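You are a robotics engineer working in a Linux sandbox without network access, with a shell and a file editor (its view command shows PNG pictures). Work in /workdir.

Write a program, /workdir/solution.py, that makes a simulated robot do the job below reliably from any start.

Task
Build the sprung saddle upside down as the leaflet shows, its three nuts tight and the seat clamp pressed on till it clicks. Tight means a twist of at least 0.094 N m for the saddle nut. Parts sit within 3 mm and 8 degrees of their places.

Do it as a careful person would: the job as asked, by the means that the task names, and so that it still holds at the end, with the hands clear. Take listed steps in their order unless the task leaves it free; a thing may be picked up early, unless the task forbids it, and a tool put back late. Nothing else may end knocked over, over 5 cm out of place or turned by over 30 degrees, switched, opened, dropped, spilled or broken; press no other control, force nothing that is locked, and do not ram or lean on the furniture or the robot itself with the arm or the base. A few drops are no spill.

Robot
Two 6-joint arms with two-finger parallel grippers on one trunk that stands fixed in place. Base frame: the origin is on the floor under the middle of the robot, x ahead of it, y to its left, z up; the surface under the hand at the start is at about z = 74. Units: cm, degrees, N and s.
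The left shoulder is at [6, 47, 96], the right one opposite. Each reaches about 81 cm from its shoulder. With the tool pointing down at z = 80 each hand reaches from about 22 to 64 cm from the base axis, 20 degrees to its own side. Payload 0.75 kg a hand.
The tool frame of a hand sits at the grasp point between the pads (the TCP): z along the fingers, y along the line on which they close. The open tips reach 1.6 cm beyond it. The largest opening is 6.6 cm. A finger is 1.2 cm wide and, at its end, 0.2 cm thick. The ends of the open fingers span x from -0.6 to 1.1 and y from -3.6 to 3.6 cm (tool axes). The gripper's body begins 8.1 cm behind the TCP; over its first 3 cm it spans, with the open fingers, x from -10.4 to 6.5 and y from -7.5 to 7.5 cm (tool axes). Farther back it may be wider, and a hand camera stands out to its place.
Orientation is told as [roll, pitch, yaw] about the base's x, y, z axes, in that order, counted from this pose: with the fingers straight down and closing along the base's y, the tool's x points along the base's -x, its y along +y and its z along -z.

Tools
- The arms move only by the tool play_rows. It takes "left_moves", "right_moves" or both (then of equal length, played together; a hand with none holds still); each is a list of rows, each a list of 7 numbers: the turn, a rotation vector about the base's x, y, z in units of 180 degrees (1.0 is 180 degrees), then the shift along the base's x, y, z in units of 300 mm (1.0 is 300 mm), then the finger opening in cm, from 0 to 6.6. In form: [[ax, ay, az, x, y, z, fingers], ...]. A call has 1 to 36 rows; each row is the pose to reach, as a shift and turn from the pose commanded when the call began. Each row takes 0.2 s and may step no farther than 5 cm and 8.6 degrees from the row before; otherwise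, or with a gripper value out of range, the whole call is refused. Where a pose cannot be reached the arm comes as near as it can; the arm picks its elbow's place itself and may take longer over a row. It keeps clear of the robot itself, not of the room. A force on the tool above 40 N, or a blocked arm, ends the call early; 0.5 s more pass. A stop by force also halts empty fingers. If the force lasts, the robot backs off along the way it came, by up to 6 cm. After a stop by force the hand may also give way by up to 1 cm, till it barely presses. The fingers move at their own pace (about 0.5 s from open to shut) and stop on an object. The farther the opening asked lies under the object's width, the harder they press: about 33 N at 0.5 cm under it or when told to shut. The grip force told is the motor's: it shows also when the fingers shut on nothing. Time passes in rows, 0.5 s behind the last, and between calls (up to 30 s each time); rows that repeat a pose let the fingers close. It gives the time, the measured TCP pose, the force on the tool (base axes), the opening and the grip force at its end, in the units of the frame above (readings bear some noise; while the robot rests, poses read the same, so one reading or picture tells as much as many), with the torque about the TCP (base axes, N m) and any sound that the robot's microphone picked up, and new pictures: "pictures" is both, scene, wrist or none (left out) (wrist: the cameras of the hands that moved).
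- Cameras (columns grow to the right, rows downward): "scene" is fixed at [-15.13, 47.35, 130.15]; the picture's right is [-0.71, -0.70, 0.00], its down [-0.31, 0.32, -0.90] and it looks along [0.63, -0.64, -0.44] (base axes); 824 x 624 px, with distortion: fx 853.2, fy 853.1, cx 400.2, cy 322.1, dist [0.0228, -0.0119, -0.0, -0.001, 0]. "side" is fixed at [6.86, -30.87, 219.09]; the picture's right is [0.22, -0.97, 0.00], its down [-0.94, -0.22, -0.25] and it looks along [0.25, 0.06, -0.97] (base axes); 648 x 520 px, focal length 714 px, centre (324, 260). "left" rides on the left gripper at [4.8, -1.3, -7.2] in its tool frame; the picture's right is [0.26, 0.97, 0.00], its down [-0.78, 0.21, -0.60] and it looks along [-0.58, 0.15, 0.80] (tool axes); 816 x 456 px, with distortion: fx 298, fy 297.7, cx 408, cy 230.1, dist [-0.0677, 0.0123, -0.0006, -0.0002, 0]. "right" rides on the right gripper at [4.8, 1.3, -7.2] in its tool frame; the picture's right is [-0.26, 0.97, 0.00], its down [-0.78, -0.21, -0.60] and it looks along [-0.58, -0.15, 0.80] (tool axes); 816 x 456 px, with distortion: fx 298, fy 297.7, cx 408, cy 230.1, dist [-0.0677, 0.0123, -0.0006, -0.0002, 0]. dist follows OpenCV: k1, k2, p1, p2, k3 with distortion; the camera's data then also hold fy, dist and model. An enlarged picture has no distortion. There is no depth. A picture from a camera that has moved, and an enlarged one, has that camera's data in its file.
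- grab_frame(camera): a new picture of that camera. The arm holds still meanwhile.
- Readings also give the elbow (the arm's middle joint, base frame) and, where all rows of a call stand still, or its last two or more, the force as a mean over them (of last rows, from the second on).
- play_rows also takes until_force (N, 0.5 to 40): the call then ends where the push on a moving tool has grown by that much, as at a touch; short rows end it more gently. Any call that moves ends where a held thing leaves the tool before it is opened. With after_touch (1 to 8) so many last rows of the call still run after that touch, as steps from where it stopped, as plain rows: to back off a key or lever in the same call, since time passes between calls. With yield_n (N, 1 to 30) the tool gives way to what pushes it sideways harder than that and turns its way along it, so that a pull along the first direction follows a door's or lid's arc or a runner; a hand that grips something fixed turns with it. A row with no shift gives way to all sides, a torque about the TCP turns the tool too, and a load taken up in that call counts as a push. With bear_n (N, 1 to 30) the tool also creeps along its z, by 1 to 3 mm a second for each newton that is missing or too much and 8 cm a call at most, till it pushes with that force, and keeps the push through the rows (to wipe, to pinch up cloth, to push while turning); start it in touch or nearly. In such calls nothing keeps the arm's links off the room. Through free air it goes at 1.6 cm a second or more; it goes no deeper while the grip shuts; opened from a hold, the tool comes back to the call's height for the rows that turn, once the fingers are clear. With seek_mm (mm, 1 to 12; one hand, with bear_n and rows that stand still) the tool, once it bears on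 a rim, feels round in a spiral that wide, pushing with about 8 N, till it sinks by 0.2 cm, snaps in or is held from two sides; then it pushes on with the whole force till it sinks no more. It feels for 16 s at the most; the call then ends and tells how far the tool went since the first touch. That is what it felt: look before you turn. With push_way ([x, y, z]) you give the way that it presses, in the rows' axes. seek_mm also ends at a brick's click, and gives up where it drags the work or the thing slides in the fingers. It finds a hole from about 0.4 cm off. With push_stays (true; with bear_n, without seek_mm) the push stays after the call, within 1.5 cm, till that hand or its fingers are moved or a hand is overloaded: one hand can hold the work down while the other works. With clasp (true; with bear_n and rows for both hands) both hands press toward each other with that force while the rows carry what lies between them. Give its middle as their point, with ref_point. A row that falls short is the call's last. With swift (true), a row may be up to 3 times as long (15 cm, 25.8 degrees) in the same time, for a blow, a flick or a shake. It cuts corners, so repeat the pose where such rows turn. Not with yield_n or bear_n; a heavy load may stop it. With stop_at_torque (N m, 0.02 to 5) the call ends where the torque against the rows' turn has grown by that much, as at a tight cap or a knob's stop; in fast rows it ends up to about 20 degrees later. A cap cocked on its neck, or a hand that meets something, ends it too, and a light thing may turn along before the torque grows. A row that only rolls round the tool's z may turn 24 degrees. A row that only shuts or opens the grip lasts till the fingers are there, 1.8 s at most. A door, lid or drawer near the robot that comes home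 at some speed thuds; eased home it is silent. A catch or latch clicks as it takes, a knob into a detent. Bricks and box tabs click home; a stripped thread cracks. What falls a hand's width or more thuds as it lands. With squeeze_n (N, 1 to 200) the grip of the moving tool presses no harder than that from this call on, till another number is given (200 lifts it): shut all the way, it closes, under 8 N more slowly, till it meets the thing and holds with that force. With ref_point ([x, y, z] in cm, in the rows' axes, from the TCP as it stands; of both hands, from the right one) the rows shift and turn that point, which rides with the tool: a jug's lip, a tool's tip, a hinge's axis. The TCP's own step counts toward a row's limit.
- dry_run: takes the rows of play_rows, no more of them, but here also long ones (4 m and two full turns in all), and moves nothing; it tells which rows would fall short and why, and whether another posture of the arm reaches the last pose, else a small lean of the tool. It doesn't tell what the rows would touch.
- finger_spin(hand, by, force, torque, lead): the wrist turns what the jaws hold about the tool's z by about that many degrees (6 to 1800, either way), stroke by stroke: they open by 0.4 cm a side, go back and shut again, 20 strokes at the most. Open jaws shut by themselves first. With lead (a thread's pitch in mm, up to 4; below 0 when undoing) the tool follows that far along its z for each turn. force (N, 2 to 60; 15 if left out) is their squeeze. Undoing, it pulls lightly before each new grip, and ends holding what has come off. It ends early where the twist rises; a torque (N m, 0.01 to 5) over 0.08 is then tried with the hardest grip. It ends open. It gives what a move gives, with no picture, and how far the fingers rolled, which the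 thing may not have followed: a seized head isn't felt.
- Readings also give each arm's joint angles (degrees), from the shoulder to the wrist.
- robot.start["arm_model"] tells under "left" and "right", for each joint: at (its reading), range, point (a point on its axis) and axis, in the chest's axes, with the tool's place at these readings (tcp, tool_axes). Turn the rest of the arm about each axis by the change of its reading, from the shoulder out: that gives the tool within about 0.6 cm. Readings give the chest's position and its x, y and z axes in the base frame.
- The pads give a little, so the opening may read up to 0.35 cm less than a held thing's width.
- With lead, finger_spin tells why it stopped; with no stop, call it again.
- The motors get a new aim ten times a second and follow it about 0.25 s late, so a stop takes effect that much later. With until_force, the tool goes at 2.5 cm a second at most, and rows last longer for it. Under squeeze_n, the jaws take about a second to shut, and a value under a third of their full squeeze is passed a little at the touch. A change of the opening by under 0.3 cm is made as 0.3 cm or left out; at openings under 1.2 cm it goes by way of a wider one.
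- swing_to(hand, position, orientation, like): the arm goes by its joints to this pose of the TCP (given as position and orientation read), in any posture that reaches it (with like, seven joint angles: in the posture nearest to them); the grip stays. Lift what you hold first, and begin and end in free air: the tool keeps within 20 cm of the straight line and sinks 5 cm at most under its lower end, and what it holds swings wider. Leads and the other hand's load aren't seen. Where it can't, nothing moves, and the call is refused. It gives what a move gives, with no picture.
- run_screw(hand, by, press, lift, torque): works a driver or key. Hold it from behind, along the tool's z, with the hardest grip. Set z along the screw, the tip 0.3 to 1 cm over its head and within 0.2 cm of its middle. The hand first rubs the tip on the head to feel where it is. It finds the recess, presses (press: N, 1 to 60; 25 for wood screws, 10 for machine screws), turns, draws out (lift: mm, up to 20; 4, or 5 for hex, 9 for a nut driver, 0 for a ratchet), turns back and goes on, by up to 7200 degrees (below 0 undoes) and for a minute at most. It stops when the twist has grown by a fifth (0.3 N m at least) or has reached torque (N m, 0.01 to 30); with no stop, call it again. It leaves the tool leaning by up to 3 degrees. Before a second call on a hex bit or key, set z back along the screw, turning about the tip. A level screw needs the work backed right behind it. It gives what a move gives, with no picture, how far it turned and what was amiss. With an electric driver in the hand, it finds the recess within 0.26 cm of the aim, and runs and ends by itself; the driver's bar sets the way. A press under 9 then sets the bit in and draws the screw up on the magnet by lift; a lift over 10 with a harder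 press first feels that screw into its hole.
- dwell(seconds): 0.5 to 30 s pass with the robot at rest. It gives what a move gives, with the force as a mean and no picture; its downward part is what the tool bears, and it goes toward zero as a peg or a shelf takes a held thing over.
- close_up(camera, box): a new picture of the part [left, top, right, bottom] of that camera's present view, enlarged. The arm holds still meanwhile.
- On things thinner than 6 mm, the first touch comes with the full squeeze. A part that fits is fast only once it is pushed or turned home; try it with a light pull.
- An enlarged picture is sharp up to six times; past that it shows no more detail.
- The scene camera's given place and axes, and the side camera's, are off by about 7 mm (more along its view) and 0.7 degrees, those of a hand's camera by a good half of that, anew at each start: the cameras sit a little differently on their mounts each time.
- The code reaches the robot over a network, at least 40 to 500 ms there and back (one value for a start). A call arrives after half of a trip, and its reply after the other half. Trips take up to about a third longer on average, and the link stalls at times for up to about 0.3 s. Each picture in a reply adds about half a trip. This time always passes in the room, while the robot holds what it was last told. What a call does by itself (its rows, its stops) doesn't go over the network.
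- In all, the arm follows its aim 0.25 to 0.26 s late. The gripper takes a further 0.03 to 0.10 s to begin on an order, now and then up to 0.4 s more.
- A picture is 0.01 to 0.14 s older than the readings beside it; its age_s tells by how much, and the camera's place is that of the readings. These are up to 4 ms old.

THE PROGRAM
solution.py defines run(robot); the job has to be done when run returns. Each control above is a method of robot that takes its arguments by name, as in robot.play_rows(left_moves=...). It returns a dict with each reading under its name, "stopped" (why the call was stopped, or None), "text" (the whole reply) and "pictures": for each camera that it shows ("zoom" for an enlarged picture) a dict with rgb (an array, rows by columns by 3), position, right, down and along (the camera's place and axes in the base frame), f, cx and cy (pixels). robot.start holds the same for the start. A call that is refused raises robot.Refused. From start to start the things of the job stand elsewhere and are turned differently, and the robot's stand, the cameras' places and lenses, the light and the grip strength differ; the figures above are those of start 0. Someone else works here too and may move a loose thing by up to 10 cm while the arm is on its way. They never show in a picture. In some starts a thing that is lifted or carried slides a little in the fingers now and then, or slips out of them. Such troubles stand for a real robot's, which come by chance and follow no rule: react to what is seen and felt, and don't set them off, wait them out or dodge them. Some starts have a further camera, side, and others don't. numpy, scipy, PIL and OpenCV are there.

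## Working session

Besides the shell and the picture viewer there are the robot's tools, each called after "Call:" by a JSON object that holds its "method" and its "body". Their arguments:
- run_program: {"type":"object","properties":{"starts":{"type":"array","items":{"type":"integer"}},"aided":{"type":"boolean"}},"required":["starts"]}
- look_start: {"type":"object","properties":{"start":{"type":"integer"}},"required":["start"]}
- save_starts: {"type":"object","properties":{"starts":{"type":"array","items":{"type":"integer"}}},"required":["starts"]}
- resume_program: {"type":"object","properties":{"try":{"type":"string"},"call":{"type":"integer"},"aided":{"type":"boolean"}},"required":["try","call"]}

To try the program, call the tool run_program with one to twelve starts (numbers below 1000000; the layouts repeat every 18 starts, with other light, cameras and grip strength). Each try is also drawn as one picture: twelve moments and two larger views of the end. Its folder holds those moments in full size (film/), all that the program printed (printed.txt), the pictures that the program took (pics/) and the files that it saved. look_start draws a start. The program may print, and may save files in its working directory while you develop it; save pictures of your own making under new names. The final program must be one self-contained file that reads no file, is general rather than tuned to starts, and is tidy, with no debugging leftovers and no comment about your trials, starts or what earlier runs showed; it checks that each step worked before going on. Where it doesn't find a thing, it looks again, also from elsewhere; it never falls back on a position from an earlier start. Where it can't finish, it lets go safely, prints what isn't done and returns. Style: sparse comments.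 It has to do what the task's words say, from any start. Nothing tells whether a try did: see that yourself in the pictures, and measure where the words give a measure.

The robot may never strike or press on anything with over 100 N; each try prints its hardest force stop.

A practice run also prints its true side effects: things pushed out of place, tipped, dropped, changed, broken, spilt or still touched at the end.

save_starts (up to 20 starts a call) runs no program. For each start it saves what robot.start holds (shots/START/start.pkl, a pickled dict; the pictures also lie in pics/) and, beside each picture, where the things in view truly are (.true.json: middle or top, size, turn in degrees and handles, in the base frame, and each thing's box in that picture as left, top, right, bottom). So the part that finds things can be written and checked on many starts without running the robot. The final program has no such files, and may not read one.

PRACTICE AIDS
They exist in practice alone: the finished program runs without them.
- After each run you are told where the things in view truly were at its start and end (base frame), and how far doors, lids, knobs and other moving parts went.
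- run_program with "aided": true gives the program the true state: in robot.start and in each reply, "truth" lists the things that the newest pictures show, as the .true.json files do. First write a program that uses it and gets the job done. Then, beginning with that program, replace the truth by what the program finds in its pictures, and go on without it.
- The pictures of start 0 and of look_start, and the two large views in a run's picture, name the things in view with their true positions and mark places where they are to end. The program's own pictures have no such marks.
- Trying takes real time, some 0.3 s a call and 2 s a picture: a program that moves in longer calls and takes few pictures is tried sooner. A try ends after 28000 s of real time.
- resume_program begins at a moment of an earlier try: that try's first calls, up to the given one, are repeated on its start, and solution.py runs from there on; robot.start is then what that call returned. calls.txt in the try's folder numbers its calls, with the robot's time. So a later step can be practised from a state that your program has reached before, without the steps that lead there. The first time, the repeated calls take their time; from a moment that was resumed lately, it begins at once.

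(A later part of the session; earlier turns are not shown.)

View /tmp/m.png

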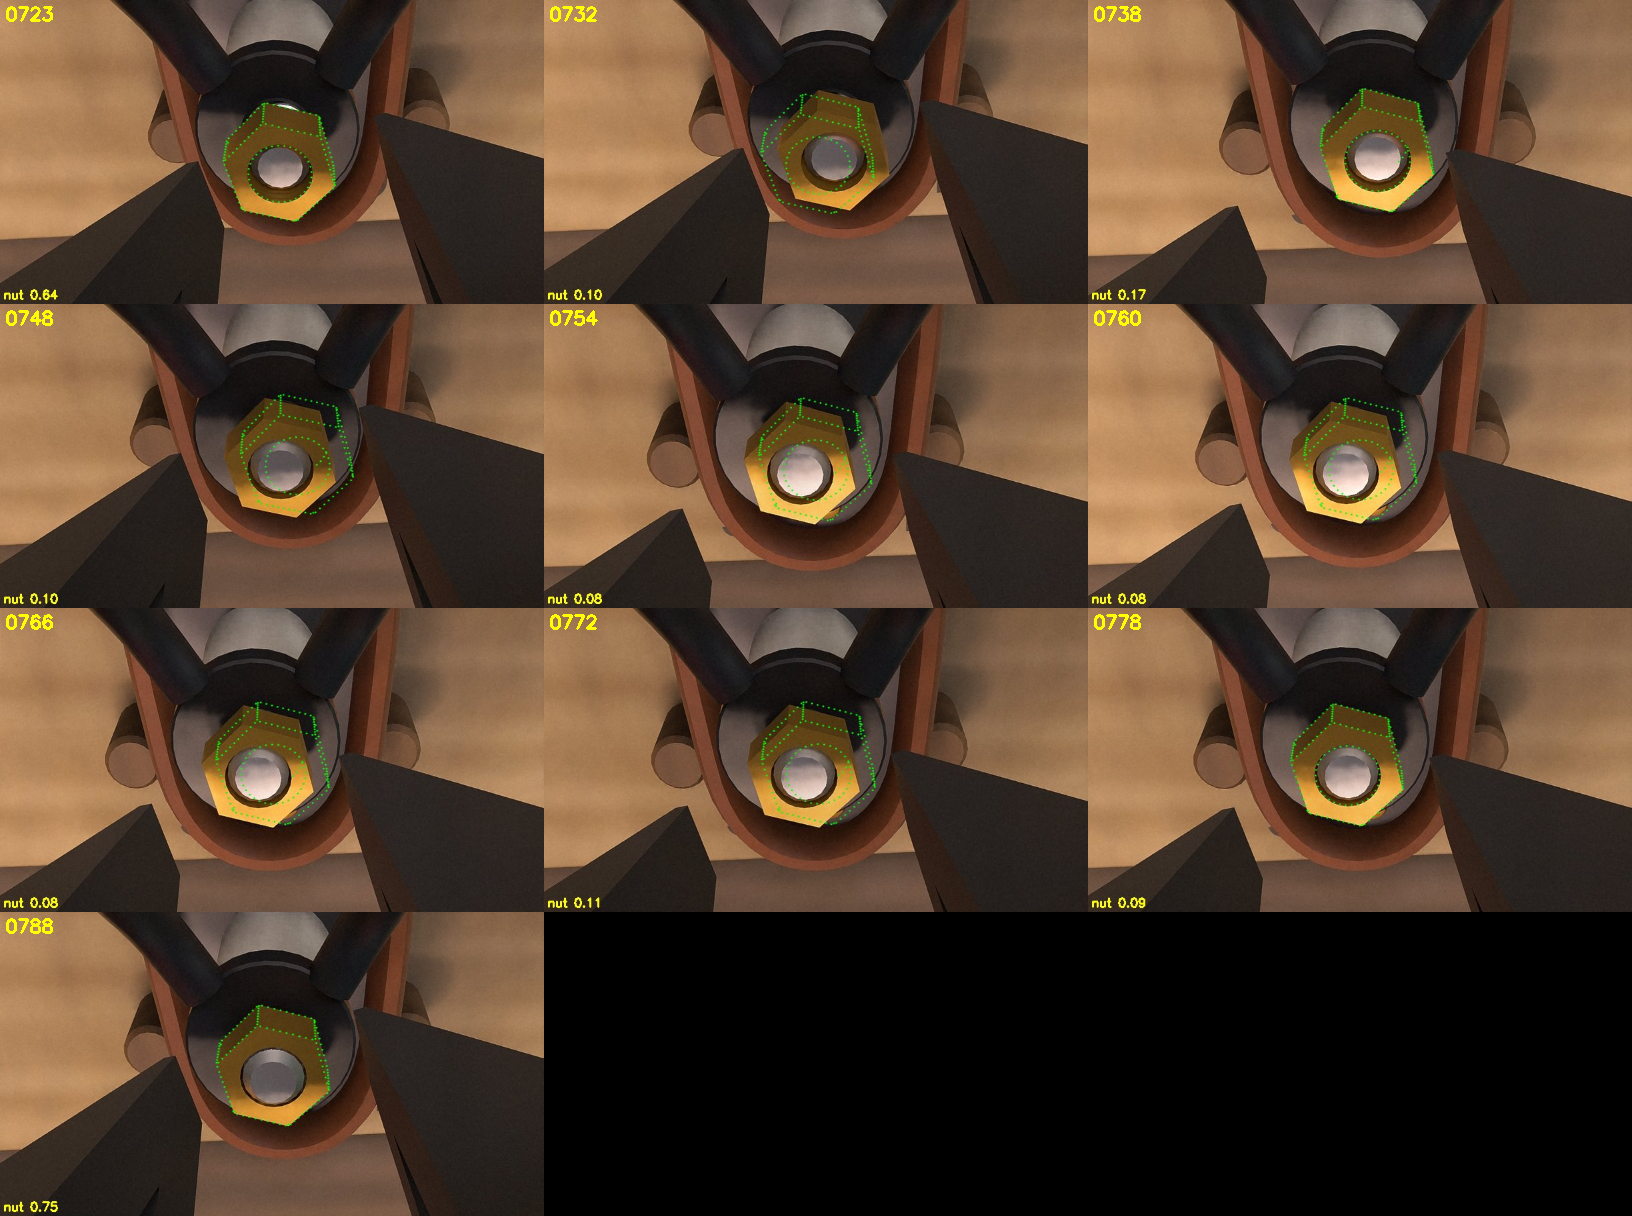

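```bash
cd /workdir; ls; ls dev; wc -l src/*; cat src/i_steps.py
```

```text
__pycache__
data
dev
pics
runs
shots
solution.py
src
start0
__pycache__
aid.py
ba.py
build.sh
c1.py
c2.py
cam0.py
cases.py
dbg.py
devload.sh
e1.py
e2.py
ed.py
f1.py
f2.py
f3.py
f4.py
f5.py
g1.py
geo1.py
geo2.py
geo3.py
geo4.py
geo5.py
h1.py
k1.py
k2.py
k3.py
keep.py
kin0.py
lg.sh
lib.py
m1.py
m2.py
mem.sh
mk.py
n1.py
n2.py
p1.py
p2.py
p23.py
p24.py
p25.py
p26.py
p3.py
p4.py
p5.py
p6.py
p7.py
p8.py
p9.py
plot.py
q1.py
q2.py
r1.py
r2.py
rec.py
replay.py
s1.py
s2.py
s3.py
s4.py
sh.py
solution_safe1.py
sp.py
v1.py
v2.py
v3.py
v4.py
vw.py
w1.py
x0.py
x1.py
   99 src/a_base.py
  123 src/b_shape.py
  225 src/c_models.py
  212 src/d_view.py
  283 src/e_arm.py
  334 src/f_site.py
  123 src/g_plan.py
  360 src/h_job.py
  273 src/i_steps.py
 2032 total


# ---------------------------------------------------------------- the steps

class Job(Worker):
    def persist(self, action, tries):
        for attempt in range(tries):
            try:
                if attempt:
                    self.recover()
                return action(attempt)
            except FAULTS + (self.robot.Refused,) as trouble:
                print(trouble)
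                last = trouble
        raise Trouble(last)

    def install(self, seat):
        part = self.persist(lambda attempt: self.check_seat(self.mount(seat, regrip=attempt % 4 == 3), seat), 12)
        if seat.kind is NUT:
            self.persist(lambda attempt: self.tighten(part, seat), 12)

    def bring(self, seat, regrip):
        """Takes a part, by way of other places if need be, and carries it to over its seat."""
        kind, arm = seat.kind, self.working
        if regrip and arm and arm.held:
            self.set_down(arm)
        for _ in range(5):
            if not (arm and arm.held):
                self.search()
            T = shifted(self.site.saddle @ seat.T, max(kind.release, 0) * Z)
            goal = stand = Stand(self.arms, self.site.relief(arm and arm.held), kind, T, seat.turns, seat.drop + 1,
                                 12 if kind is CLAMP else 30)
            if arm and arm.held:
                self.feel_grip(arm)
            else:
                arm, stand = self.take(kind, goal)
            hand = self.hand_for(arm, goal) if stand is goal else None
            if hand is not None:
                self.travel(arm, shifted(hand, (seat.drop + 1.7) * Z))
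                return arm
            self.set_down(arm, None if stand is goal else stand)
        raise Trouble(f"the {kind.name} could not be brought")

    def aim_at(self, arm, seat, level=True, least=0.2):
        """The hand pose that would put the held part on its seat, and the part's holes in the hand's frame."""
        site, views = self.site, self.feel_grip(arm, least)[1]
        host = site.saddle
        if seat.kind is CLAMP:
            frame = next(part for part in site.parts if part.kind is FRAME)
            site.refit(frame, views, (0.2, 0.2, 0.5), (0.1, 0.1, 0.02), (10, 6, 4, 3))
            host = frame.T @ inv(FRAME_SEAT.T)
        hand = self.aligned(arm, arm.hand(), host @ seat.T, level)
        return hand, carry(inv(hand) @ host, seat.holes)

    def thread(self, arm, seat):
        """Gets the held part's holes over their studs; tells the hand's pose for the seat, and the holes."""
        kind = seat.kind
        for over, across in ((0.8, 0.15), (0.35, 0.06)):
            hand, holes = self.aim_at(arm, seat)
            self.settle(arm, shifted(hand, (seat.drop + over) * Z), holes, across, tries=6)
        wriggles, past = ((0.42, 0.1), (0.6, 0.18), (0.8, 0.1)), 0.24
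        if kind is FRAME:
            wriggles, past = ((0.42, 0.1), (0.9, 0.13), (1.0, 0.22)), 0.6
        for depth, radius in wriggles:
            arm.wriggle(shifted(hand, max(seat.drop - depth, -0.15) * Z), holes.mean(0), radius)
            hand, holes = self.aim_at(arm, seat, level=not kind.flat)
            (aside, over), tilt = miss(arm, hand, holes), norm(arm.held.T[:2, 2])
            if aside > 0.35 or tilt > 0.35:
                break
            if aside < 0.3 and over + 0.5 * tilt < seat.drop - past:
                return hand, holes
        raise Trouble(f"the {kind.name} did not go on")

    def lower(self, arm, seat, hand, holes):
        """Takes a threaded part down to just over its seat. Where it sticks, it is straightened and worked down."""
        kind, release = seat.kind, seat.kind.release
        for height in [h for h in (seat.drop - 2.5, seat.drop - 5) if h > release + 0.5] + [release]:
            if miss(arm, hand, holes)[1] > height + 0.25:
                arm.glide(shifted(hand, height * Z), 2.5, learn=False)
        for radius in (0.12, 0.22, 0.22, None):
            hand, holes = self.aim_at(arm, seat, level=not kind.flat, least=-np.inf)
            aside, over = miss(arm, hand, holes)
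            if aside < 0.35 and over < release + 0.35:
                return
            if aside > 0.6 or radius is None:
                raise Trouble(f"the {kind.name} does not go down")
            arm.wriggle(shifted(hand, max(release - radius, over - 1.5) * Z), holes.mean(0), radius)

    def mount(self, seat, regrip):
        """Slips a part over its studs or rails, takes it down and lets it go."""
        kind, arm = seat.kind, self.bring(seat, regrip)
        hand, holes = self.thread(arm, seat)
        if kind is not NUT and miss(arm, hand, holes)[1] > kind.release + 0.25:
            self.lower(arm, seat, hand, holes)
        part = arm.held
        if kind is CLAMP:
            self.snap(arm, seat)
        part.fitted = True
        try:
            self.let_go(arm, np.clip(seat.drop + 1, 2, 4))
        except Trouble as trouble:
            print(trouble)
        saddle = self.site.saddle
        part.T = pose(carry(saddle, seat.T[:3, 3]), (part.T if kind is NUT else saddle)[:3, :3])
        return part

    def measure_seated(self, part, seat, views):
        """How well a mounted part matches the pictures, how far it is from its seat, and its pose."""
        believed, tries = part.T, []
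        holes = carry(inv(seat.T), seat.holes)
        for rise, pitch in itertools.product((0, 0.4, 0.9), (0, 4, -4) if part.kind is FRAME else [0]):
            part.T = nudged(believed, np.r_[pitch * DEG * Y, rise * Z], part.place)
            self.site.refit(part, views, (3, 3, 6), (0.1, 0.1, 0.3))
            score = self.site.refit(part, views, (3, 3, 6), (0.1, 0.1, 0.3), (4, 3))
            off = abs(carry(part.T, holes) - carry(believed, holes)).max()
            tries.append((score - 0.03 * (off > 0.3), off, part.T))
            part.T = believed
        return max(tries, key=score_of)

    def check_seat(self, part, seat):
        """Looks, from several places if need be, whether a part sits on its seat. If not, it counts as loose again."""
        arm, site, views = self.working, self.site, []
        for attempt in range(3):
            if attempt:
                self.persist(lambda _: self.look_round(arm, part.place[None], 100, 1, register=False), 3)
            views += site.look(arm, part, 3)[1:]
            score, off, T = self.measure_seated(part, seat, views)
            if score > 0.4 and off < 0.3:
                return part
        part.fitted, part.T = False, T
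        if score < 0.4:
            self.lose(part, "is not seen on its seat")
        raise Trouble(f"the {seat.name} is not home")

    def snap(self, arm, seat):
        """Presses the held clamp until it is heard to click."""
        aside, over = miss(arm, *self.aim_at(arm, seat))
        if aside > 0.25 or over > 0.45:
            raise Trouble("the seat clamp does not straddle the rails")
        for newtons in range(18, 50, 4):
            arm.press(newtons)
            clicked = any(sound in str(arm.reply.get("heard")) for sound in ("snap", "click"))
            if clicked or arm.reply[arm.side + "_ft_force"][2] > 34:
                break
        arm.play([*np.linspace(arm.aim, arm.lead(arm.q, 0), 4)[1:]])
        if not clicked:
            raise Trouble("the seat clamp did not click")

    def find_nut(self, arm, nut):
        """Measures a nut on its stud, and tells by how many degrees it is behind its believed turn."""
        site = self.site
        (whole, close), tries = site.look(arm, nut, 2.4), []
        believed = nut.T
        for behind in (0, 20, 40):
            nut.T = pose(nut.place) @ spin(Z, behind) @ pose(R=believed[:3, :3])
            site.refit(nut, [whole], (0.5, 0.5, 10), (0.15, 0.15, 0.1), (6, 3))
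            tries.append((site.refit(nut, [close], (0.5, 0.5, 10), 0.1, (14, 8, 5, 3)), nut.T))
            nut.T = believed
        score, T = max(tries, key=score_of)
        if score < 0.25:
            raise Trouble("the nut is not seen on its stud")
        nut.T = pose(T[:3, 3]) @ spin(Z, yaw_of(T))
        return (yaw_of(T) - yaw_of(believed) + 10) % 60 - 10

    def grip_nut(self, arm, hand, leeway, squeeze):
        """Closes the fingers on two flats; a little higher if they meet something."""
        for rise in (0, 0.1, 0.2):
            if self.settle(arm, shifted(hand, rise * Z), NUT.pad, 0.1, leeway):
                arm.set_fingers(0.0, squeeze_n=squeeze)
                if arm.has(NUT):
                    return
                arm.set_fingers(2.3)
            arm.trim[:] = 0
        raise Trouble("the fingers do not get round the nut")

    def tighten(self, nut, seat):
        """Screws a nut down stroke by stroke, until it stands under a twist well over the one asked for."""
        lean, frame, arm = min(((*spanner_pose(arm, nut.place), arm) for arm in self.arms), key=score_of)
        if frame is None:
            raise Trouble("the nut is out of reach")
        span = 300 if lean <= 4 else 120 if lean <= 14 else 60
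        clear_of_rails = (yaw_of(frame) + 130) % 180 - 130 if lean <= 4 else 0
        seated, drags, stiff, wanted = seat.T[2, 3] - NUT_TRAVEL, [0.03], False, 2.5 * TIGHT

        def grip():
            """The roll that puts the fingers on two flats, the hand's pose, and the leeway in height."""
            first = clear_of_rails - 35 if stiff else -span / 2 - 15
            roll = (yaw_of(frame) - yaw_of(nut.T) - first) % 60 + first
            high = max(nut.place[2], seated + 0.35 * np.sin(lean * DEG))
            low = min(max(nut.place[2] - 0.5, seated - 0.22 + 1.1 * np.sin(lean * DEG)), high - 0.22)
            stud = carry(self.site.saddle, seat.T[:3, 3])
            place = stud[:2] + np.clip((nut.place - stud)[:2], -0.05, 0.05)
            return roll, pose((*place, (low + high) / 2)) @ frame @ spin(Z, roll) @ pose(-NUT.pad), (high - low) / 2

        self.travel(arm, shifted(grip()[1], 2 * Z), 2.3)
        for _ in range(20 + 3600 // span):
            if self.find_nut(arm, nut) > 15 and not stiff and nut.place[2] < seated + 0.2:
                stiff = True
                arm.roll((arm.joints(grip()[1]) - arm.q)[5] / DEG)
                continue
            roll, hand, leeway = grip()
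            self.grip_nut(arm, hand, leeway, 200 if stiff else 14)
            start, twist, centre = arm.q[5], 0.0, carry(arm.hand(), NUT.pad)
            if stiff:
                twist = self.try_twist(arm, wanted + np.median(drags)) - np.median(drags)
                stiff = twist > 0.6 * TIGHT
            else:
                stiff = self.stroke(arm, span / 2 - roll, centre)
                drags += [] if stiff else [arm.twist()]
            turned = (arm.q[5] - start) / DEG
            arm.set_fingers(2.3)
            arm.glide(shifted(arm.hand(), 0.9 * Z), learn=False)
            sunk = np.clip(nut.place[2] - seated, 0, PITCH * abs(turned) / 360)
            nut.T = shifted(nut.T @ spin(Z, -turned), -sunk * Z)
            if twist > wanted:
                self.find_nut(arm, nut)
                if nut.place[2] < seated + 0.15:
                    print(f"{seat.name}: tightened with {twist:.2f} N m")
                    return
            wanted = max(wanted - 0.025 * (twist > 1.3 * TIGHT), 1.4 * TIGHT)
            arm.roll((arm.joints(grip()[1]) - arm.q)[5] / DEG)
        raise Trouble("the nut does not get tight")

    @staticmethod
    def stroke(arm, degrees, centre):
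        """Tells whether a rising twist ended it."""
        try:
            arm.screw(degrees, centre, stop_at_torque=0.08)
        except Stopped:
            return True
        return False

    @staticmethod
    def try_twist(arm, enough):
        """Turns on in small steps until the fingers begin to give, and tells the highest twist over three steps."""
        twists, opening = [0.0, 0.0], arm.opening
        while len(twists) < 16 and np.mean(twists[-3:]) < enough and abs(arm.opening - opening) < 0.14:
            arm.roll(2, rest=3)
            twists.append(arm.twist())
        return np.convolve(twists, np.ones(3) / 3).max()

    def finish(self):
        """Puts down what is still held, and takes the hand away."""
        arm = self.working
        if arm:
            self.persist(lambda attempt: self.recover(), 3)
            self.persist(lambda attempt: arm.held and self.set_down(arm), 3)
            self.persist(lambda attempt: self.park(arm), 3)


def miss(arm, hand, holes):
    """How far the holes are beside, and over, where they would be with the hand at that pose."""
    off = carry(arm.hand(), holes) - carry(hand, holes)
    return norm(off[:, :2], axis=1).max(), off[:, 2].max()


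def yaw_of(T):
    return np.arctan2(-T[0, 1], T[1, 1]) / DEG


def run(robot):
    job, left = Job(robot), list(SEATS)
    try:
        job.take_stock()
        while left:
            job.install(left[0])
            print("done:", left.pop(0).name)
    except FAULTS + (robot.Refused,) as trouble:
        print(f"gave up ({trouble}); not done:", ", ".join(seat.name for seat in left))
    try:
        job.finish()
    except Trouble as trouble:
        print(f"the hand could not be cleared ({trouble})")
```

```bash
cd /workdir; cat src/d_view.py src/f_site.py
```

```text
# ---------------------------------------------------------------- pictures

class View:
    """A picture with its camera's pose T and the things (shape, pose) that may hide others."""

    def __init__(self, picture):
        self.rgb = picture["rgb"]
        u, _, v = np.linalg.svd(np.column_stack([picture["right"], picture["down"], picture["along"]]))
        self.T = pose(picture["position"], u @ v)
        self.f = np.array([picture["f"], picture.get("fy", picture["f"])])
        self.centre = np.array([picture["cx"], picture["cy"]])
        self.dist = np.zeros(5) if picture.get("dist") is None else np.asarray(picture["dist"], float)
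        self.size = np.array(self.rgb.shape[1::-1])
        self.tone = np.sqrt(cv2.GaussianBlur(self.rgb.astype(np.float32), (0, 0), 0.7) + 8) * 20
        self.fingers, self.screens = [], []

    @property
    def eye(self):
        return self.T[:3, 3]

    def lens(self, x):
        k1, k2, p1, p2 = self.dist[:4]
        a, b = x[..., 0], x[..., 1]
        r = np.minimum(a * a + b * b, 4.0)
        gain = 1 + r * (k1 + r * k2)
        bent = np.stack([a * gain + 2 * p1 * a * b + p2 * (r + 2 * a * a),
                         b * gain + 2 * p2 * a * b + p1 * (r + 2 * b * b)], -1)
        return bent * self.f + self.centre

    def pixel(self, points):
        p = (points - self.eye) @ self.T[:3, :3]
        return self.lens(p[..., :2] / np.maximum(p[..., 2:], 1e-3))

    def ray(self, pixels):
        x = (pixels - self.centre) / self.f
        for _ in range(12):
            x = x + (pixels - self.lens(x)) / self.f
        return np.concatenate([x, np.ones_like(x[..., :1])], -1) @ self.T[:3, :3].T

    def at_height(self, pixels, z):
        ray = self.ray(np.asarray(pixels, float))
        return self.eye + ray * (z - self.eye[2]) / np.minimum(ray[..., 2:], -1e-3)

    def inside(self, pixels, margin=3):
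        return ((pixels > margin) & (pixels < self.size - 1 - margin)).all(-1)

    def sees(self, points, grow=0.05):
        seen = self.inside(self.pixel(points))
        for shape, T in self.screens:
            back = inv(T)
            seen[seen] = ~shape.hides(carry(back, points[seen]), carry(back, self.eye), grow)
        return seen

    def box_round(self, point, size):
        """The part of the picture that shows about so many centimetres round the point."""
        rows = self.size[1]
        half = self.size / rows * np.clip(self.f[0] * size / norm(point - self.eye), rows / 6, rows - 2) / 2
        middle = np.clip(self.pixel(point), half, self.size - half)
        return [int(v) for v in (*(middle - half), *(middle + half))]

    def cover(self, things):
        """Mask of the pixels that the things take up."""
        mask = np.zeros(self.size[::-1], np.uint8)
        for shape, T in things:
            for hull in shape.hulls:
                points = carry(T, hull)
                points = np.vstack(np.linspace(points, points.mean(0), 8)) if len(hull) < 9 else points
                points = points[(points - self.eye) @ self.T[:3, 2] > 0.3]
                if len(points):
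                    cv2.fillConvexPoly(mask, cv2.convexHull(self.pixel(points).clip(-3000, 3000).astype(np.int32)), 1)
        return cv2.dilate(mask, np.ones((3, 3))) > 0

    def slopes(self):
        """The strength of the edge at each pixel, and twice its direction."""
        gx, gy = (cv2.Sobel(self.tone, cv2.CV_32F, *order, scale=1 / 8) for order in ((1, 0), (0, 1)))
        a, b = (gx * gx - gy * gy).sum(2), 2 * (gx * gy).sum(2)
        return np.hypot(a, b) ** 0.5, np.arctan2(b, a)

    def busy(self, points, known):
        """How much edge shows round each point, apart from that of known things, and how much picture."""
        free = (~self.cover(self.screens)).astype(np.float32)
        for pixel in self.pixel(self.outline(known, whole=True)[0]).clip(-99, 999).astype(int):
            cv2.circle(free, pixel.tolist(), 2, 0, -1)
        at = self.pixel(points)
        weight = self.inside(at) / norm(points - self.eye, axis=1) ** 4
        columns, rows = at.clip(0, self.size - 1).astype(int).T
        layers = clearness(self.slopes()[0] / 2) ** 2 * free, free
        return np.array([weight * cv2.GaussianBlur(layer, (0, 0), 5)[rows, columns] for layer in layers])

    def outline(self, things, whole=False):
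        """The edge samples of things that face the camera and, unless whole, show: points, tangents, weights."""
        rows = []
        for shape, T in things:
            e = shape.edges(carry(inv(T), self.eye))
            rows.append(np.c_[carry(T, e[:, :3]), e[:, 3:6] @ T[:3, :3].T, e[:, 6]])
        rows = np.vstack(rows)
        rows = rows if whole else rows[self.sees(rows[:, :3])]
        for shape, T in things:
            back = inv(T)
            rows = rows[~shape.hides(carry(back, rows[:, :3]), carry(back, self.eye))]
        return rows[:, :3], rows[:, 3:6], rows[:, 6]

    def normals(self, points, tangents):
        at = self.pixel(points)
        along = unit(self.pixel(points + 0.01 * tangents) - at)
        return at, np.stack([-along[..., 1], along[..., 0]], -1)

    def probe(self, at, normal, reach):
        """Offsets and strengths of the three clearest edges that cross each normal."""
        steps = np.arange(-reach - 2, reach + 3)
        along = normal[:, ::-1] * [1, -1]
        strips = []
        for side in (-1.2, 0, 1.2):
            where = ((at + side * along)[:, None] + steps[:, None] * normal[:, None]).astype(np.float32)
            strips.append(cv2.remap(self.tone, where[..., 0], where[..., 1], cv2.INTER_LINEAR,
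                                    borderMode=cv2.BORDER_REPLICATE))
        mean = sum(strips) / 3
        slope = norm(mean[:, 2:] - mean[:, :-2], axis=2) / 2
        skew = norm(strips[2] - strips[0], axis=2)[:, 2:-2] / 2.4
        before, mid, after = slope[:, :-2], slope[:, 1:-1], slope[:, 2:]
        strength = np.where((mid > before) & (mid >= after), np.maximum(mid - 1.5 * skew, 0), 0)
        offset = steps[2:-2] + np.clip(0.5 * (before - after) / np.minimum(before - 2 * mid + after, -1e-6), -0.5, 0.5)
        clearest = np.argsort(-strength, axis=1)[:, :3]
        return np.take_along_axis(offset, clearest, 1), np.take_along_axis(strength, clearest, 1)


def clearness(strength):
    return strength ** 2 / (strength ** 2 + 6.0 ** 2)


class Fit:
    """Moves things together until their edges lie on those of the pictures.

    sights are pairs of a view and things, prior is the information on the twist about the pivot,
    and reaches are the search widths in pixels.
    """

    def __init__(self, sights, pivot, prior, reaches=(12, 6, 3, 3), start=None):
        self.twist = np.zeros(6) if start is None else np.array(start, float)
        self.pivot, self.prior, self.score, self.count = pivot, prior, 0.0, 0
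        self.info = np.zeros((6, 6))
        for reach in reaches:
            rows = [self.measure(view, things, reach) for view, things in sights]
            J, offset, strength, weight = (np.concatenate(a) for a in zip(*rows))
            self.count = len(J)
            if self.count < 8:
                self.score = 0.0
                return
            step = np.zeros(6)
            for width in np.geomspace(reach * 0.6, max(reach * 0.2, 0.6), 5):
                miss = offset - (J @ step)[:, None]
                vote = clearness(strength) / (1 + (miss / width) ** 2) ** 2
                pick = vote.argmax(1)[:, None]
                target, w = (np.take_along_axis(a, pick, 1)[:, 0] for a in (offset, vote))
                w = w * weight / (4 * width ** 2)
                self.info = (J.T * w) @ J
                step = np.linalg.solve(self.info + prior, (J.T * w) @ target - prior @ self.twist)
            self.twist = twist_between(np.eye(4), nudged(self.move, step, pivot + self.twist[3:]), pivot)
            miss = offset - (J @ step)[:, None]
            self.score = np.average((clearness(strength) * np.exp(-(miss / 1.5) ** 2)).max(1), weights=weight)

    @property
    def move(self):
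        return nudged(np.eye(4), self.twist, self.pivot)

    @property
    def learned(self):
        return self.prior - self.prior @ np.linalg.solve(self.prior + self.info, self.prior)

    def measure(self, view, things, reach):
        move = self.move
        points, tangents, weight = view.outline([(shape, move @ T) for shape, T in things])
        if not len(points):
            return np.zeros((0, 6)), np.zeros((0, 3)), np.zeros((0, 3)), weight
        at, normal = view.normals(points, tangents)
        pull = np.stack([((view.pixel(points + 0.01 * axis) - at) * normal).sum(1) / 0.01 for axis in (X, Y, Z)], 1)
        J = np.c_[np.cross(points - self.pivot - self.twist[3:], pull), pull]
        return (J, *view.probe(at, normal, reach), weight)


def score_of(entry):
    return entry[0]


class Scan:
    """The picture's edges sorted by direction, for trying an outline at many places."""

    def __init__(self, view, slop):
        self.view = view
        (strength, double), covered = view.slopes(), view.cover(view.screens)
        clear = clearness(strength) * ~covered
        layers = np.array([cv2.dilate(clear * np.maximum(np.cos(double - k * np.pi / 4), 0) ** 2, round_brush(slop))
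                           for k in range(8)], np.float32)
        layers = np.array([cv2.GaussianBlur(layer, (0, 0), slop / 2) for layer in layers - 0.7 * layers.mean(0)])
        self.layers = np.pad((layers - 0.1) * ~covered, ((0, 0), (1, 1), (1, 1))).astype(np.float16)

    def scores(self, things, shifts, samples=60, whole=True):
        """How well the things' outline matches after each of the shifts; what cannot be seen counts as 0."""
        points, tangents, weight = self.view.outline(things, whole)
        if not len(points):
            return np.zeros(len(shifts))
        pick = np.searchsorted(np.cumsum(weight), (np.arange(samples) + 0.5) / samples * weight.sum())
        _, normal = self.view.normals(points[pick], tangents[pick])
        layer = np.round(np.arctan2(normal[:, 1], normal[:, 0]) * 8 / np.pi).astype(int) % 8
        at = (self.view.pixel(points[pick] + shifts[:, None]) + 1.5).clip(0, self.view.size + 1).astype(int)
        return self.layers[layer, at[..., 1], at[..., 0]].mean(1, dtype=np.float32)


def round_brush(r):
    return cv2.getStructuringElement(cv2.MORPH_ELLIPSE, (2 * r + 1,) * 2)


# ---------------------------------------------------------------- the work place

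class Part:
    def __init__(self, kind, T):
        self.kind, self.T, self.fitted, self.misses = kind, T, False, 0

    @property
    def thing(self):
        return self.kind.shape, self.T

    @property
    def place(self):
        return carry(self.T, self.kind.middle)

    @property
    def in_pan(self):
        return floor_under(self.place) == PLATE

    @property
    def on_edge(self):
        return self.kind is NUT and abs(self.T[2, 2]) < 0.4

    @property
    def skin(self):
        return carry(self.T, self.kind.shape.skin(0.6))


class Relief:
    """Height of everything over the table, widened by several margins."""

    CELL, CORNER, SIZE = 0.2, np.array([-60, -85]), np.array([600, 850])

    def __init__(self, things):
        self.maps = {0: np.full(self.SIZE, TABLE, np.float32)}
        hulls = [carry(T, hull) for shape, T in things for hull in shape.hulls]
        for hull in sorted(hulls, key=lambda hull: hull[:, 2].max()):
            cv2.fillConvexPoly(self.maps[0], cv2.convexHull(self.cells(hull)[:, ::-1].copy()), float(hull[:, 2].max()))

    def cells(self, points):
        return ((points[..., :2] - self.CORNER) / self.CELL + 0.5).clip(0, self.SIZE - 1).astype(np.int32)

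    def height(self, points, margin=0):
        if margin not in self.maps:
            self.maps[margin] = cv2.dilate(self.maps[0], round_brush(round(margin / self.CELL)))
        cells = self.cells(points)
        return self.maps[margin][cells[..., 0], cells[..., 1]]

    def room(self, points, margin):
        """The least height of a set of points over what is near them."""
        return (points[..., 2] - self.height(points, margin)).min(-1)

    def admits(self, part):
        skin = part.skin
        return np.mean(skin[:, 2] < self.height(skin) - 0.5) < 0.2


def on_peg(points):
    return (norm(points[..., None, :2] - np.array(NUT_PEGS + WASHER_PEGS)[:, :2], axis=-1) < 0.6).any(-1)


def floor_under(points):
    x, y = points[..., 0], points[..., 1]
    pan = abs(y - 1) < np.interp(x, (-12, -5, -1, 4, 8, 11), (1, 2.3, 4.2, 8, 9, 6), left=-1, right=-1)
    return np.select([pan, on_peg(points), (abs(x) < 15) & (abs(y) < 32.5)], [PLATE, NUT_PEGS[0][2], BOARD_TOP], TABLE)


def rests_near(part, degrees, cm):
    """The poses of rest on a level floor that the part is that close to, or else its own."""
    T, found = part.T, []
    for rest in part.kind.rests if part.kind is not FRAME else ():
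        heading = T[:2, 2 if rest else 0]
        guess = pose(T[:3, 3]) @ spin(Z, np.arctan2(heading[1], heading[0]) / DEG) @ spin(Y, rest)
        axes = (1, 2) if part.kind is CLAMP else [2]
        off = max(min(angle(guess[:3, k], side * T[:3, k]) for side in (1, -1)) for k in axes)
        guess = part.kind.laid(guess, floor_under(part.place))
        if off < degrees and abs(guess[2, 3] - T[2, 3]) < cm:
            found.append(guess)
    return found or [T]


def at_rest(part, degrees=6, cm=0.3):
    return rests_near(part, degrees, cm)[0]


def askew(part):
    """Poses in which a flat part may lean on something, or a nut may stand on edge."""
    kind, nut = part.kind, part.kind is NUT
    turns = grid(range(0, 360, 30), (15, 30, 45, 90)[:3 * kind.flat + nut], (0, 15, 30, 45)[:1 + 3 * nut])
    return [kind.laid(pose(part.place) @ spin(Z, yaw) @ spin(Y, pitch) @ spin(Z, roll), floor_under(part.place))
            for yaw, pitch, roll in turns]


def best_places(scans, shape, postures, shifts, samples):
    """For each posture, the score and the pose where the shape matches the pictures best."""
    found = []
    for T in postures:
        scores = sum(scan.scores([(shape, T)], shifts, samples) for scan in scans) / len(scans) ** 0.5
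        found.append((scores.max(), shifted(T, shifts[scores.argmax()])))
    return sorted(found, key=score_of, reverse=True)


class Chart:
    """A plan of the places where the pictures show edges that nothing known accounts for."""

    CELL = 0.4

    def __init__(self, views, known, low, high, in_pan):
        xs, ys = (np.arange(a, b, self.CELL) for a, b in zip(low, high))
        self.spots, self.scans = grid(xs, ys, [0]), {view: Scan(view, 3) for view in views}
        self.spots[:, 2] = floor_under(self.spots)
        edges, free = sum(view.busy(self.spots + 0.6 * Z, known) for view in views)
        self.busy = (edges / (free + 1e-8)).reshape(len(xs), len(ys))
        self.wanted = (self.spots[:, 2] == PLATE) == in_pan
        self.tiles = np.floor(self.spots[:, :2] / 4.8) @ [100, 1]

    def views_of(self, place):
        around = place + grid((-1.5, 0, 1.5), (-1.5, 0, 1.5), [0.5])
        worth = {view: view.sees(around).mean() / norm(view.eye - place) ** 2 for view in self.scans}
        ranked = sorted(worth, key=lambda view: -worth[view])
        return [view for view in ranked[:4] if worth[view] >= 0.3 * worth[ranked[0]]]

    def filling(self, shape, T):
        """For each spot, how busy the plan is under the shape when it is shifted there."""
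        cells = np.round(carry(T, shape.skin(0.3))[:, :2] / self.CELL).astype(int)
        foot = np.zeros(2 * abs(cells).max(0) + 1)
        foot[tuple((cells + abs(cells).max(0)).T)] = 1
        return self.wanted * cv2.filter2D(np.minimum(self.busy / 0.14, 1), -1, foot / foot.sum()).ravel()

    def under(self, part):
        return Relief([part.thing]).height(self.spots, 0.4).reshape(self.busy.shape) > TABLE

    def busy_under(self, part):
        under = self.under(part)
        return self.busy[under].sum() / max(under.sum(), 1)

    def likely(self, kind):
        """Parts of the kind where they would match the pictures, the best first."""
        postures = list(kind.postures(min(50 / kind.radius, 20), kind.rests + kind.leans))
        fillings, found, near = np.array([self.filling(kind.shape, T) for T in postures]), [], {}
        for T, fitting in zip(postures, fillings > max(0.3, (0.5 if kind.flat else 0.75) * fillings.max())):
            for tile in np.unique(self.tiles[fitting]):
                spots = self.spots[fitting & (self.tiles == tile)]
                middle = spots.mean(0)
                if tile not in near:
                    near[tile] = [self.scans[view] for view in self.views_of(middle)]
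                found += best_places(near[tile], kind.shape, [shifted(T, middle)], spots - middle, 40)
        return [Part(kind, T) for _, T in sorted(found, key=score_of, reverse=True)]


class Site:
    """What is known about the board, the saddle, the leaflet and the parts."""

    def __init__(self):
        self.saddle, self.robot, self.leaflet = np.eye(4), None, None
        self.parts, self.mistaken, self.last_lost = [], [], None

    @property
    def nest(self):
        return [(BOARD, np.eye(4)), (SADDLE, self.saddle)]

    def things(self, without=()):
        return [part.thing for part in self.parts if part not in without]

    def loose(self, kind):
        return [part for part in self.parts if part.kind is kind and not part.fitted]

    def missing(self, kind):
        return kind.count - sum(part.kind is kind for part in self.parts)

    def lose(self, part):
        self.parts.remove(part)
        self.mistaken.append((part.kind, part.place))
        self.last_lost = part.place

    def relief(self, *without, unseen=False):
        """With unseen, it allows for parts that have not been found."""
        if self.robot is None:
            return Relief([])
        leaflet = (ANY_LEAFLET, np.eye(4)) if self.leaflet is None else (LEAFLET, self.leaflet)
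        fixed = self.nest + [(ROBOT, self.robot), leaflet]
        return Relief(fixed + self.things(without) + [(ANY_PART, np.eye(4))] * unseen)

    def look(self, arm, part=None, margin=0):
        """A picture, and an enlarged one round a part. They correct the arm's model and the saddle's place."""
        views = [arm.view()]
        self.register(arm, views[0])
        if part:
            views.append(arm.view(views[0].box_round(part.place, 2 * part.kind.radius + margin)))
        self.track_saddle(arm, views)
        return views

    def fit_board(self, arm, view):
        arm.place(view)
        view.screens = view.fingers + self.things() + self.nest[1:]
        pivot = carry(view.T, 20 * Z)
        prior = arm.sensitivity(pivot)[1]
        spread = (np.sqrt(np.diag(np.linalg.inv(prior))) * view.f[0] / [1, 1, 1, 20, 20, 20]).max()
        reaches = np.geomspace(np.clip(4 * spread, 6, 16), 3, 4).round().astype(int)
        return Fit([(view, self.nest[:1])], pivot, prior, reaches)

    def register(self, arm, view):
        fit, before = self.fit_board(arm, view), (arm.base, arm.doubt)
        if fit.score < 0.45 and fit.count > 80:
            steps = np.linspace(-2.4, 2.4, 33)
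            shifts = grid(steps, steps, [0])
            scores = Scan(view, 3).scores(self.nest[:1], shifts, 200, whole=False) - 0.03 * norm(shifts, axis=1)
            arm.base = shifted(arm.base, -shifts[scores.argmax()])
            arm.loosen(1.5, 1.5)
            wide = self.fit_board(arm, view)
            if wide.score > max(fit.score + 0.15, 0.5):
                fit = wide
            else:
                arm.base, arm.doubt = before
        if fit.score > 0.33 and fit.count > 30:
            arm.correct(fit)
        arm.place(view)
        return fit

    def track_saddle(self, arm, views):
        """The saddle has some play in its nest."""
        for view in views:
            view.screens = view.fingers + self.things()
        sights, pivot = [(view, self.nest[1:]) for view in views], carry(self.saddle, PLATE * Z)
        spread = np.linalg.inv(arm.sensitivity(pivot)[1])
        play = np.diag([0, 0, 0.5 * DEG, 0.1, 0.1, 0]) ** 2
        fit = Fit(sights, pivot, np.linalg.inv(spread + play), (8, 5, 3, 3))
        if fit.score < 0.42 and fit.count > 120:
            steps = np.arange(-1.4, 1.5, 0.15)
            postures = [spin(Z, yaw) for yaw in range(-7, 8)]
            found = best_places([Scan(views[0], 3)], SADDLE, postures, grid(steps, steps, [0]), 200)
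            start = twist_between(self.saddle, found[0][1], pivot)
            wide = Fit(sights, pivot, np.linalg.inv(spread + 64 * play), (10, 6, 4, 3), start)
            fit, play = (wide, 64 * play) if wide.score > fit.score + 0.08 else (fit, play)
        if fit.score > 0.33 and fit.count > 60:
            own = nudged(np.eye(4), play @ fit.prior @ fit.twist, pivot)
            arm.correct(fit, own)
            self.saddle = own @ self.saddle
            for part in self.parts:
                part.T = own @ part.T if part.fitted else part.T
        for view in views:
            arm.place(view)
        return fit

    def find_board(self, arm, view):
        """Searches the arm's picture for the saddle, and counts the arm's place from the board from then on."""
        middle = view.at_height(view.centre, TABLE) * [1, 1, 0]
        found = best_places([Scan(view, 4)], SADDLE, [pose(middle) @ spin(Z, yaw) for yaw in range(-32, 33, 4)],
                            grid(np.arange(-22, 22, 0.6), np.arange(-30, 30, 0.6), [0]), 120)
        base, doubt, fits = arm.base, arm.doubt, []
        arm.loosen(8, 8)
        for _, T in found[:4]:
            arm.base = inv(T) @ base
            arm.place(view)
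            pivot = carry(view.T, 20 * Z)
            fit = Fit([(view, self.nest)], pivot, arm.sensitivity(pivot)[1], (20, 16, 12, 8, 6, 4, 3, 3))
            fits.append((fit, arm.base))
        fit, arm.base = max(fits, key=lambda entry: entry[0].score)
        if fit.score < 0.45 or fit.count < 300:
            arm.base, arm.doubt = base, doubt
            return False
        arm.correct(fit)
        arm.place(view)
        self.robot = arm.base @ inv(arm.shoulder)
        return True

    def refit(self, part, views, turn_sd, shift_sd, reaches=(12, 7, 4, 3), axes=np.eye(3)):
        """Moves a part that is about where it is believed to be onto its edges, and tells how well it matches."""
        for view in views:
            view.screens = view.fingers + self.things([part]) + self.nest[1:]
        fit = Fit([(view, [part.thing]) for view in views], part.place, stiffness(turn_sd, shift_sd, axes), reaches)
        part.T = fit.move @ part.T
        return fit.score * min(fit.count / 25, 1)

    def find_leaflet(self, views):
        for view in views:
            view.screens = view.fingers + self.nest[1:]
        scans, found = [Scan(view, 5) for view in views], []
        shifts = grid(np.arange(-8, 12, 0.8), np.arange(-8, 8, 0.8), [0])
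        for y in (-15, 0, 15):
            postures = [pose((30, y, 0)) @ spin(Z, yaw) for yaw in range(-24, 25, 4)]
            found += best_places(scans, LEAFLET, postures, shifts, 100)[:3]
        prior = stiffness((0.1, 0.1, 3), (1, 1, 0.05))
        fits = [(Fit([(view, [(LEAFLET, T)]) for view in views], carry(T, 80 * Z), prior), T) for _, T in found]
        fit, T = max(fits, key=lambda entry: entry[0].score)
        if fit.score > 0.4:
            self.leaflet = fit.move @ T

    def find_parts(self, views, low, high):
        """Searches the pictures between two corners for the missing parts: first round the saddle, then in it.

        It takes on those that show clearly and tells the doubtful ones, the best first.
        """
        scored = []
        for in_pan in (False, True)[:1 + (self.last_lost is not None)]:
            if not any(map(self.missing, KINDS)):
                break
            for view in views:
                view.screens = view.fingers + self.things() + self.nest[1:] * (not in_pan)
                view.screens += [] if self.leaflet is None else [(LEAFLET, self.leaflet)]
            chart = Chart(views, self.nest, low, high, in_pan)
            for kind in KINDS:
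                while had := self.missing(kind):
                    scored = sorted(scored + self.measure_likely(chart, kind), key=score_of, reverse=True)
                    for score, part in scored:
                        if score > 0.7 and self.accepts(part):
                            self.parts.append(part)
                            chart.busy[chart.under(part)] = 0
                    if had == self.missing(kind):
                        break
        return [part for _, part in scored]

    def measure_likely(self, chart, kind):
        tried, scored = [], []
        for part in filter(self.relief().admits, chart.likely(kind)):
            if sum(norm(part.place - place) < kind.radius for place in tried) < 2 + 2 * (kind.sides <= 2):
                tried.append(part.place)
                near = chart.views_of(part.place)
                self.refit(part, near, 8, 0.5, (8, 6, 4))
                score = self.refit(part, near, 5, 0.2, (4, 3)) + 0.3 * chart.busy_under(part)
                if kind is NUT and self.last_lost is not None:
                    score = max(score, 0.45 - 0.007 * len(tried))  # it may stand on edge
                part.T = at_rest(part, 40 if on_peg(part.place) else 10)
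                doubt = sum(kind is k and norm(part.place - place) < 1 for k, place in self.mistaken)
                doubt += part.in_pan
                scored += [(score - 0.08 * doubt, part)] * bool(score > 0.4)
            if len(tried) > 6 + 3 * self.missing(kind):
                break
        return scored

    def accepts(self, part):
        alone = all(norm(part.place - other.place) > 1 for other in self.parts)
        return self.missing(part.kind) and alone and self.relief().admits(part)
```

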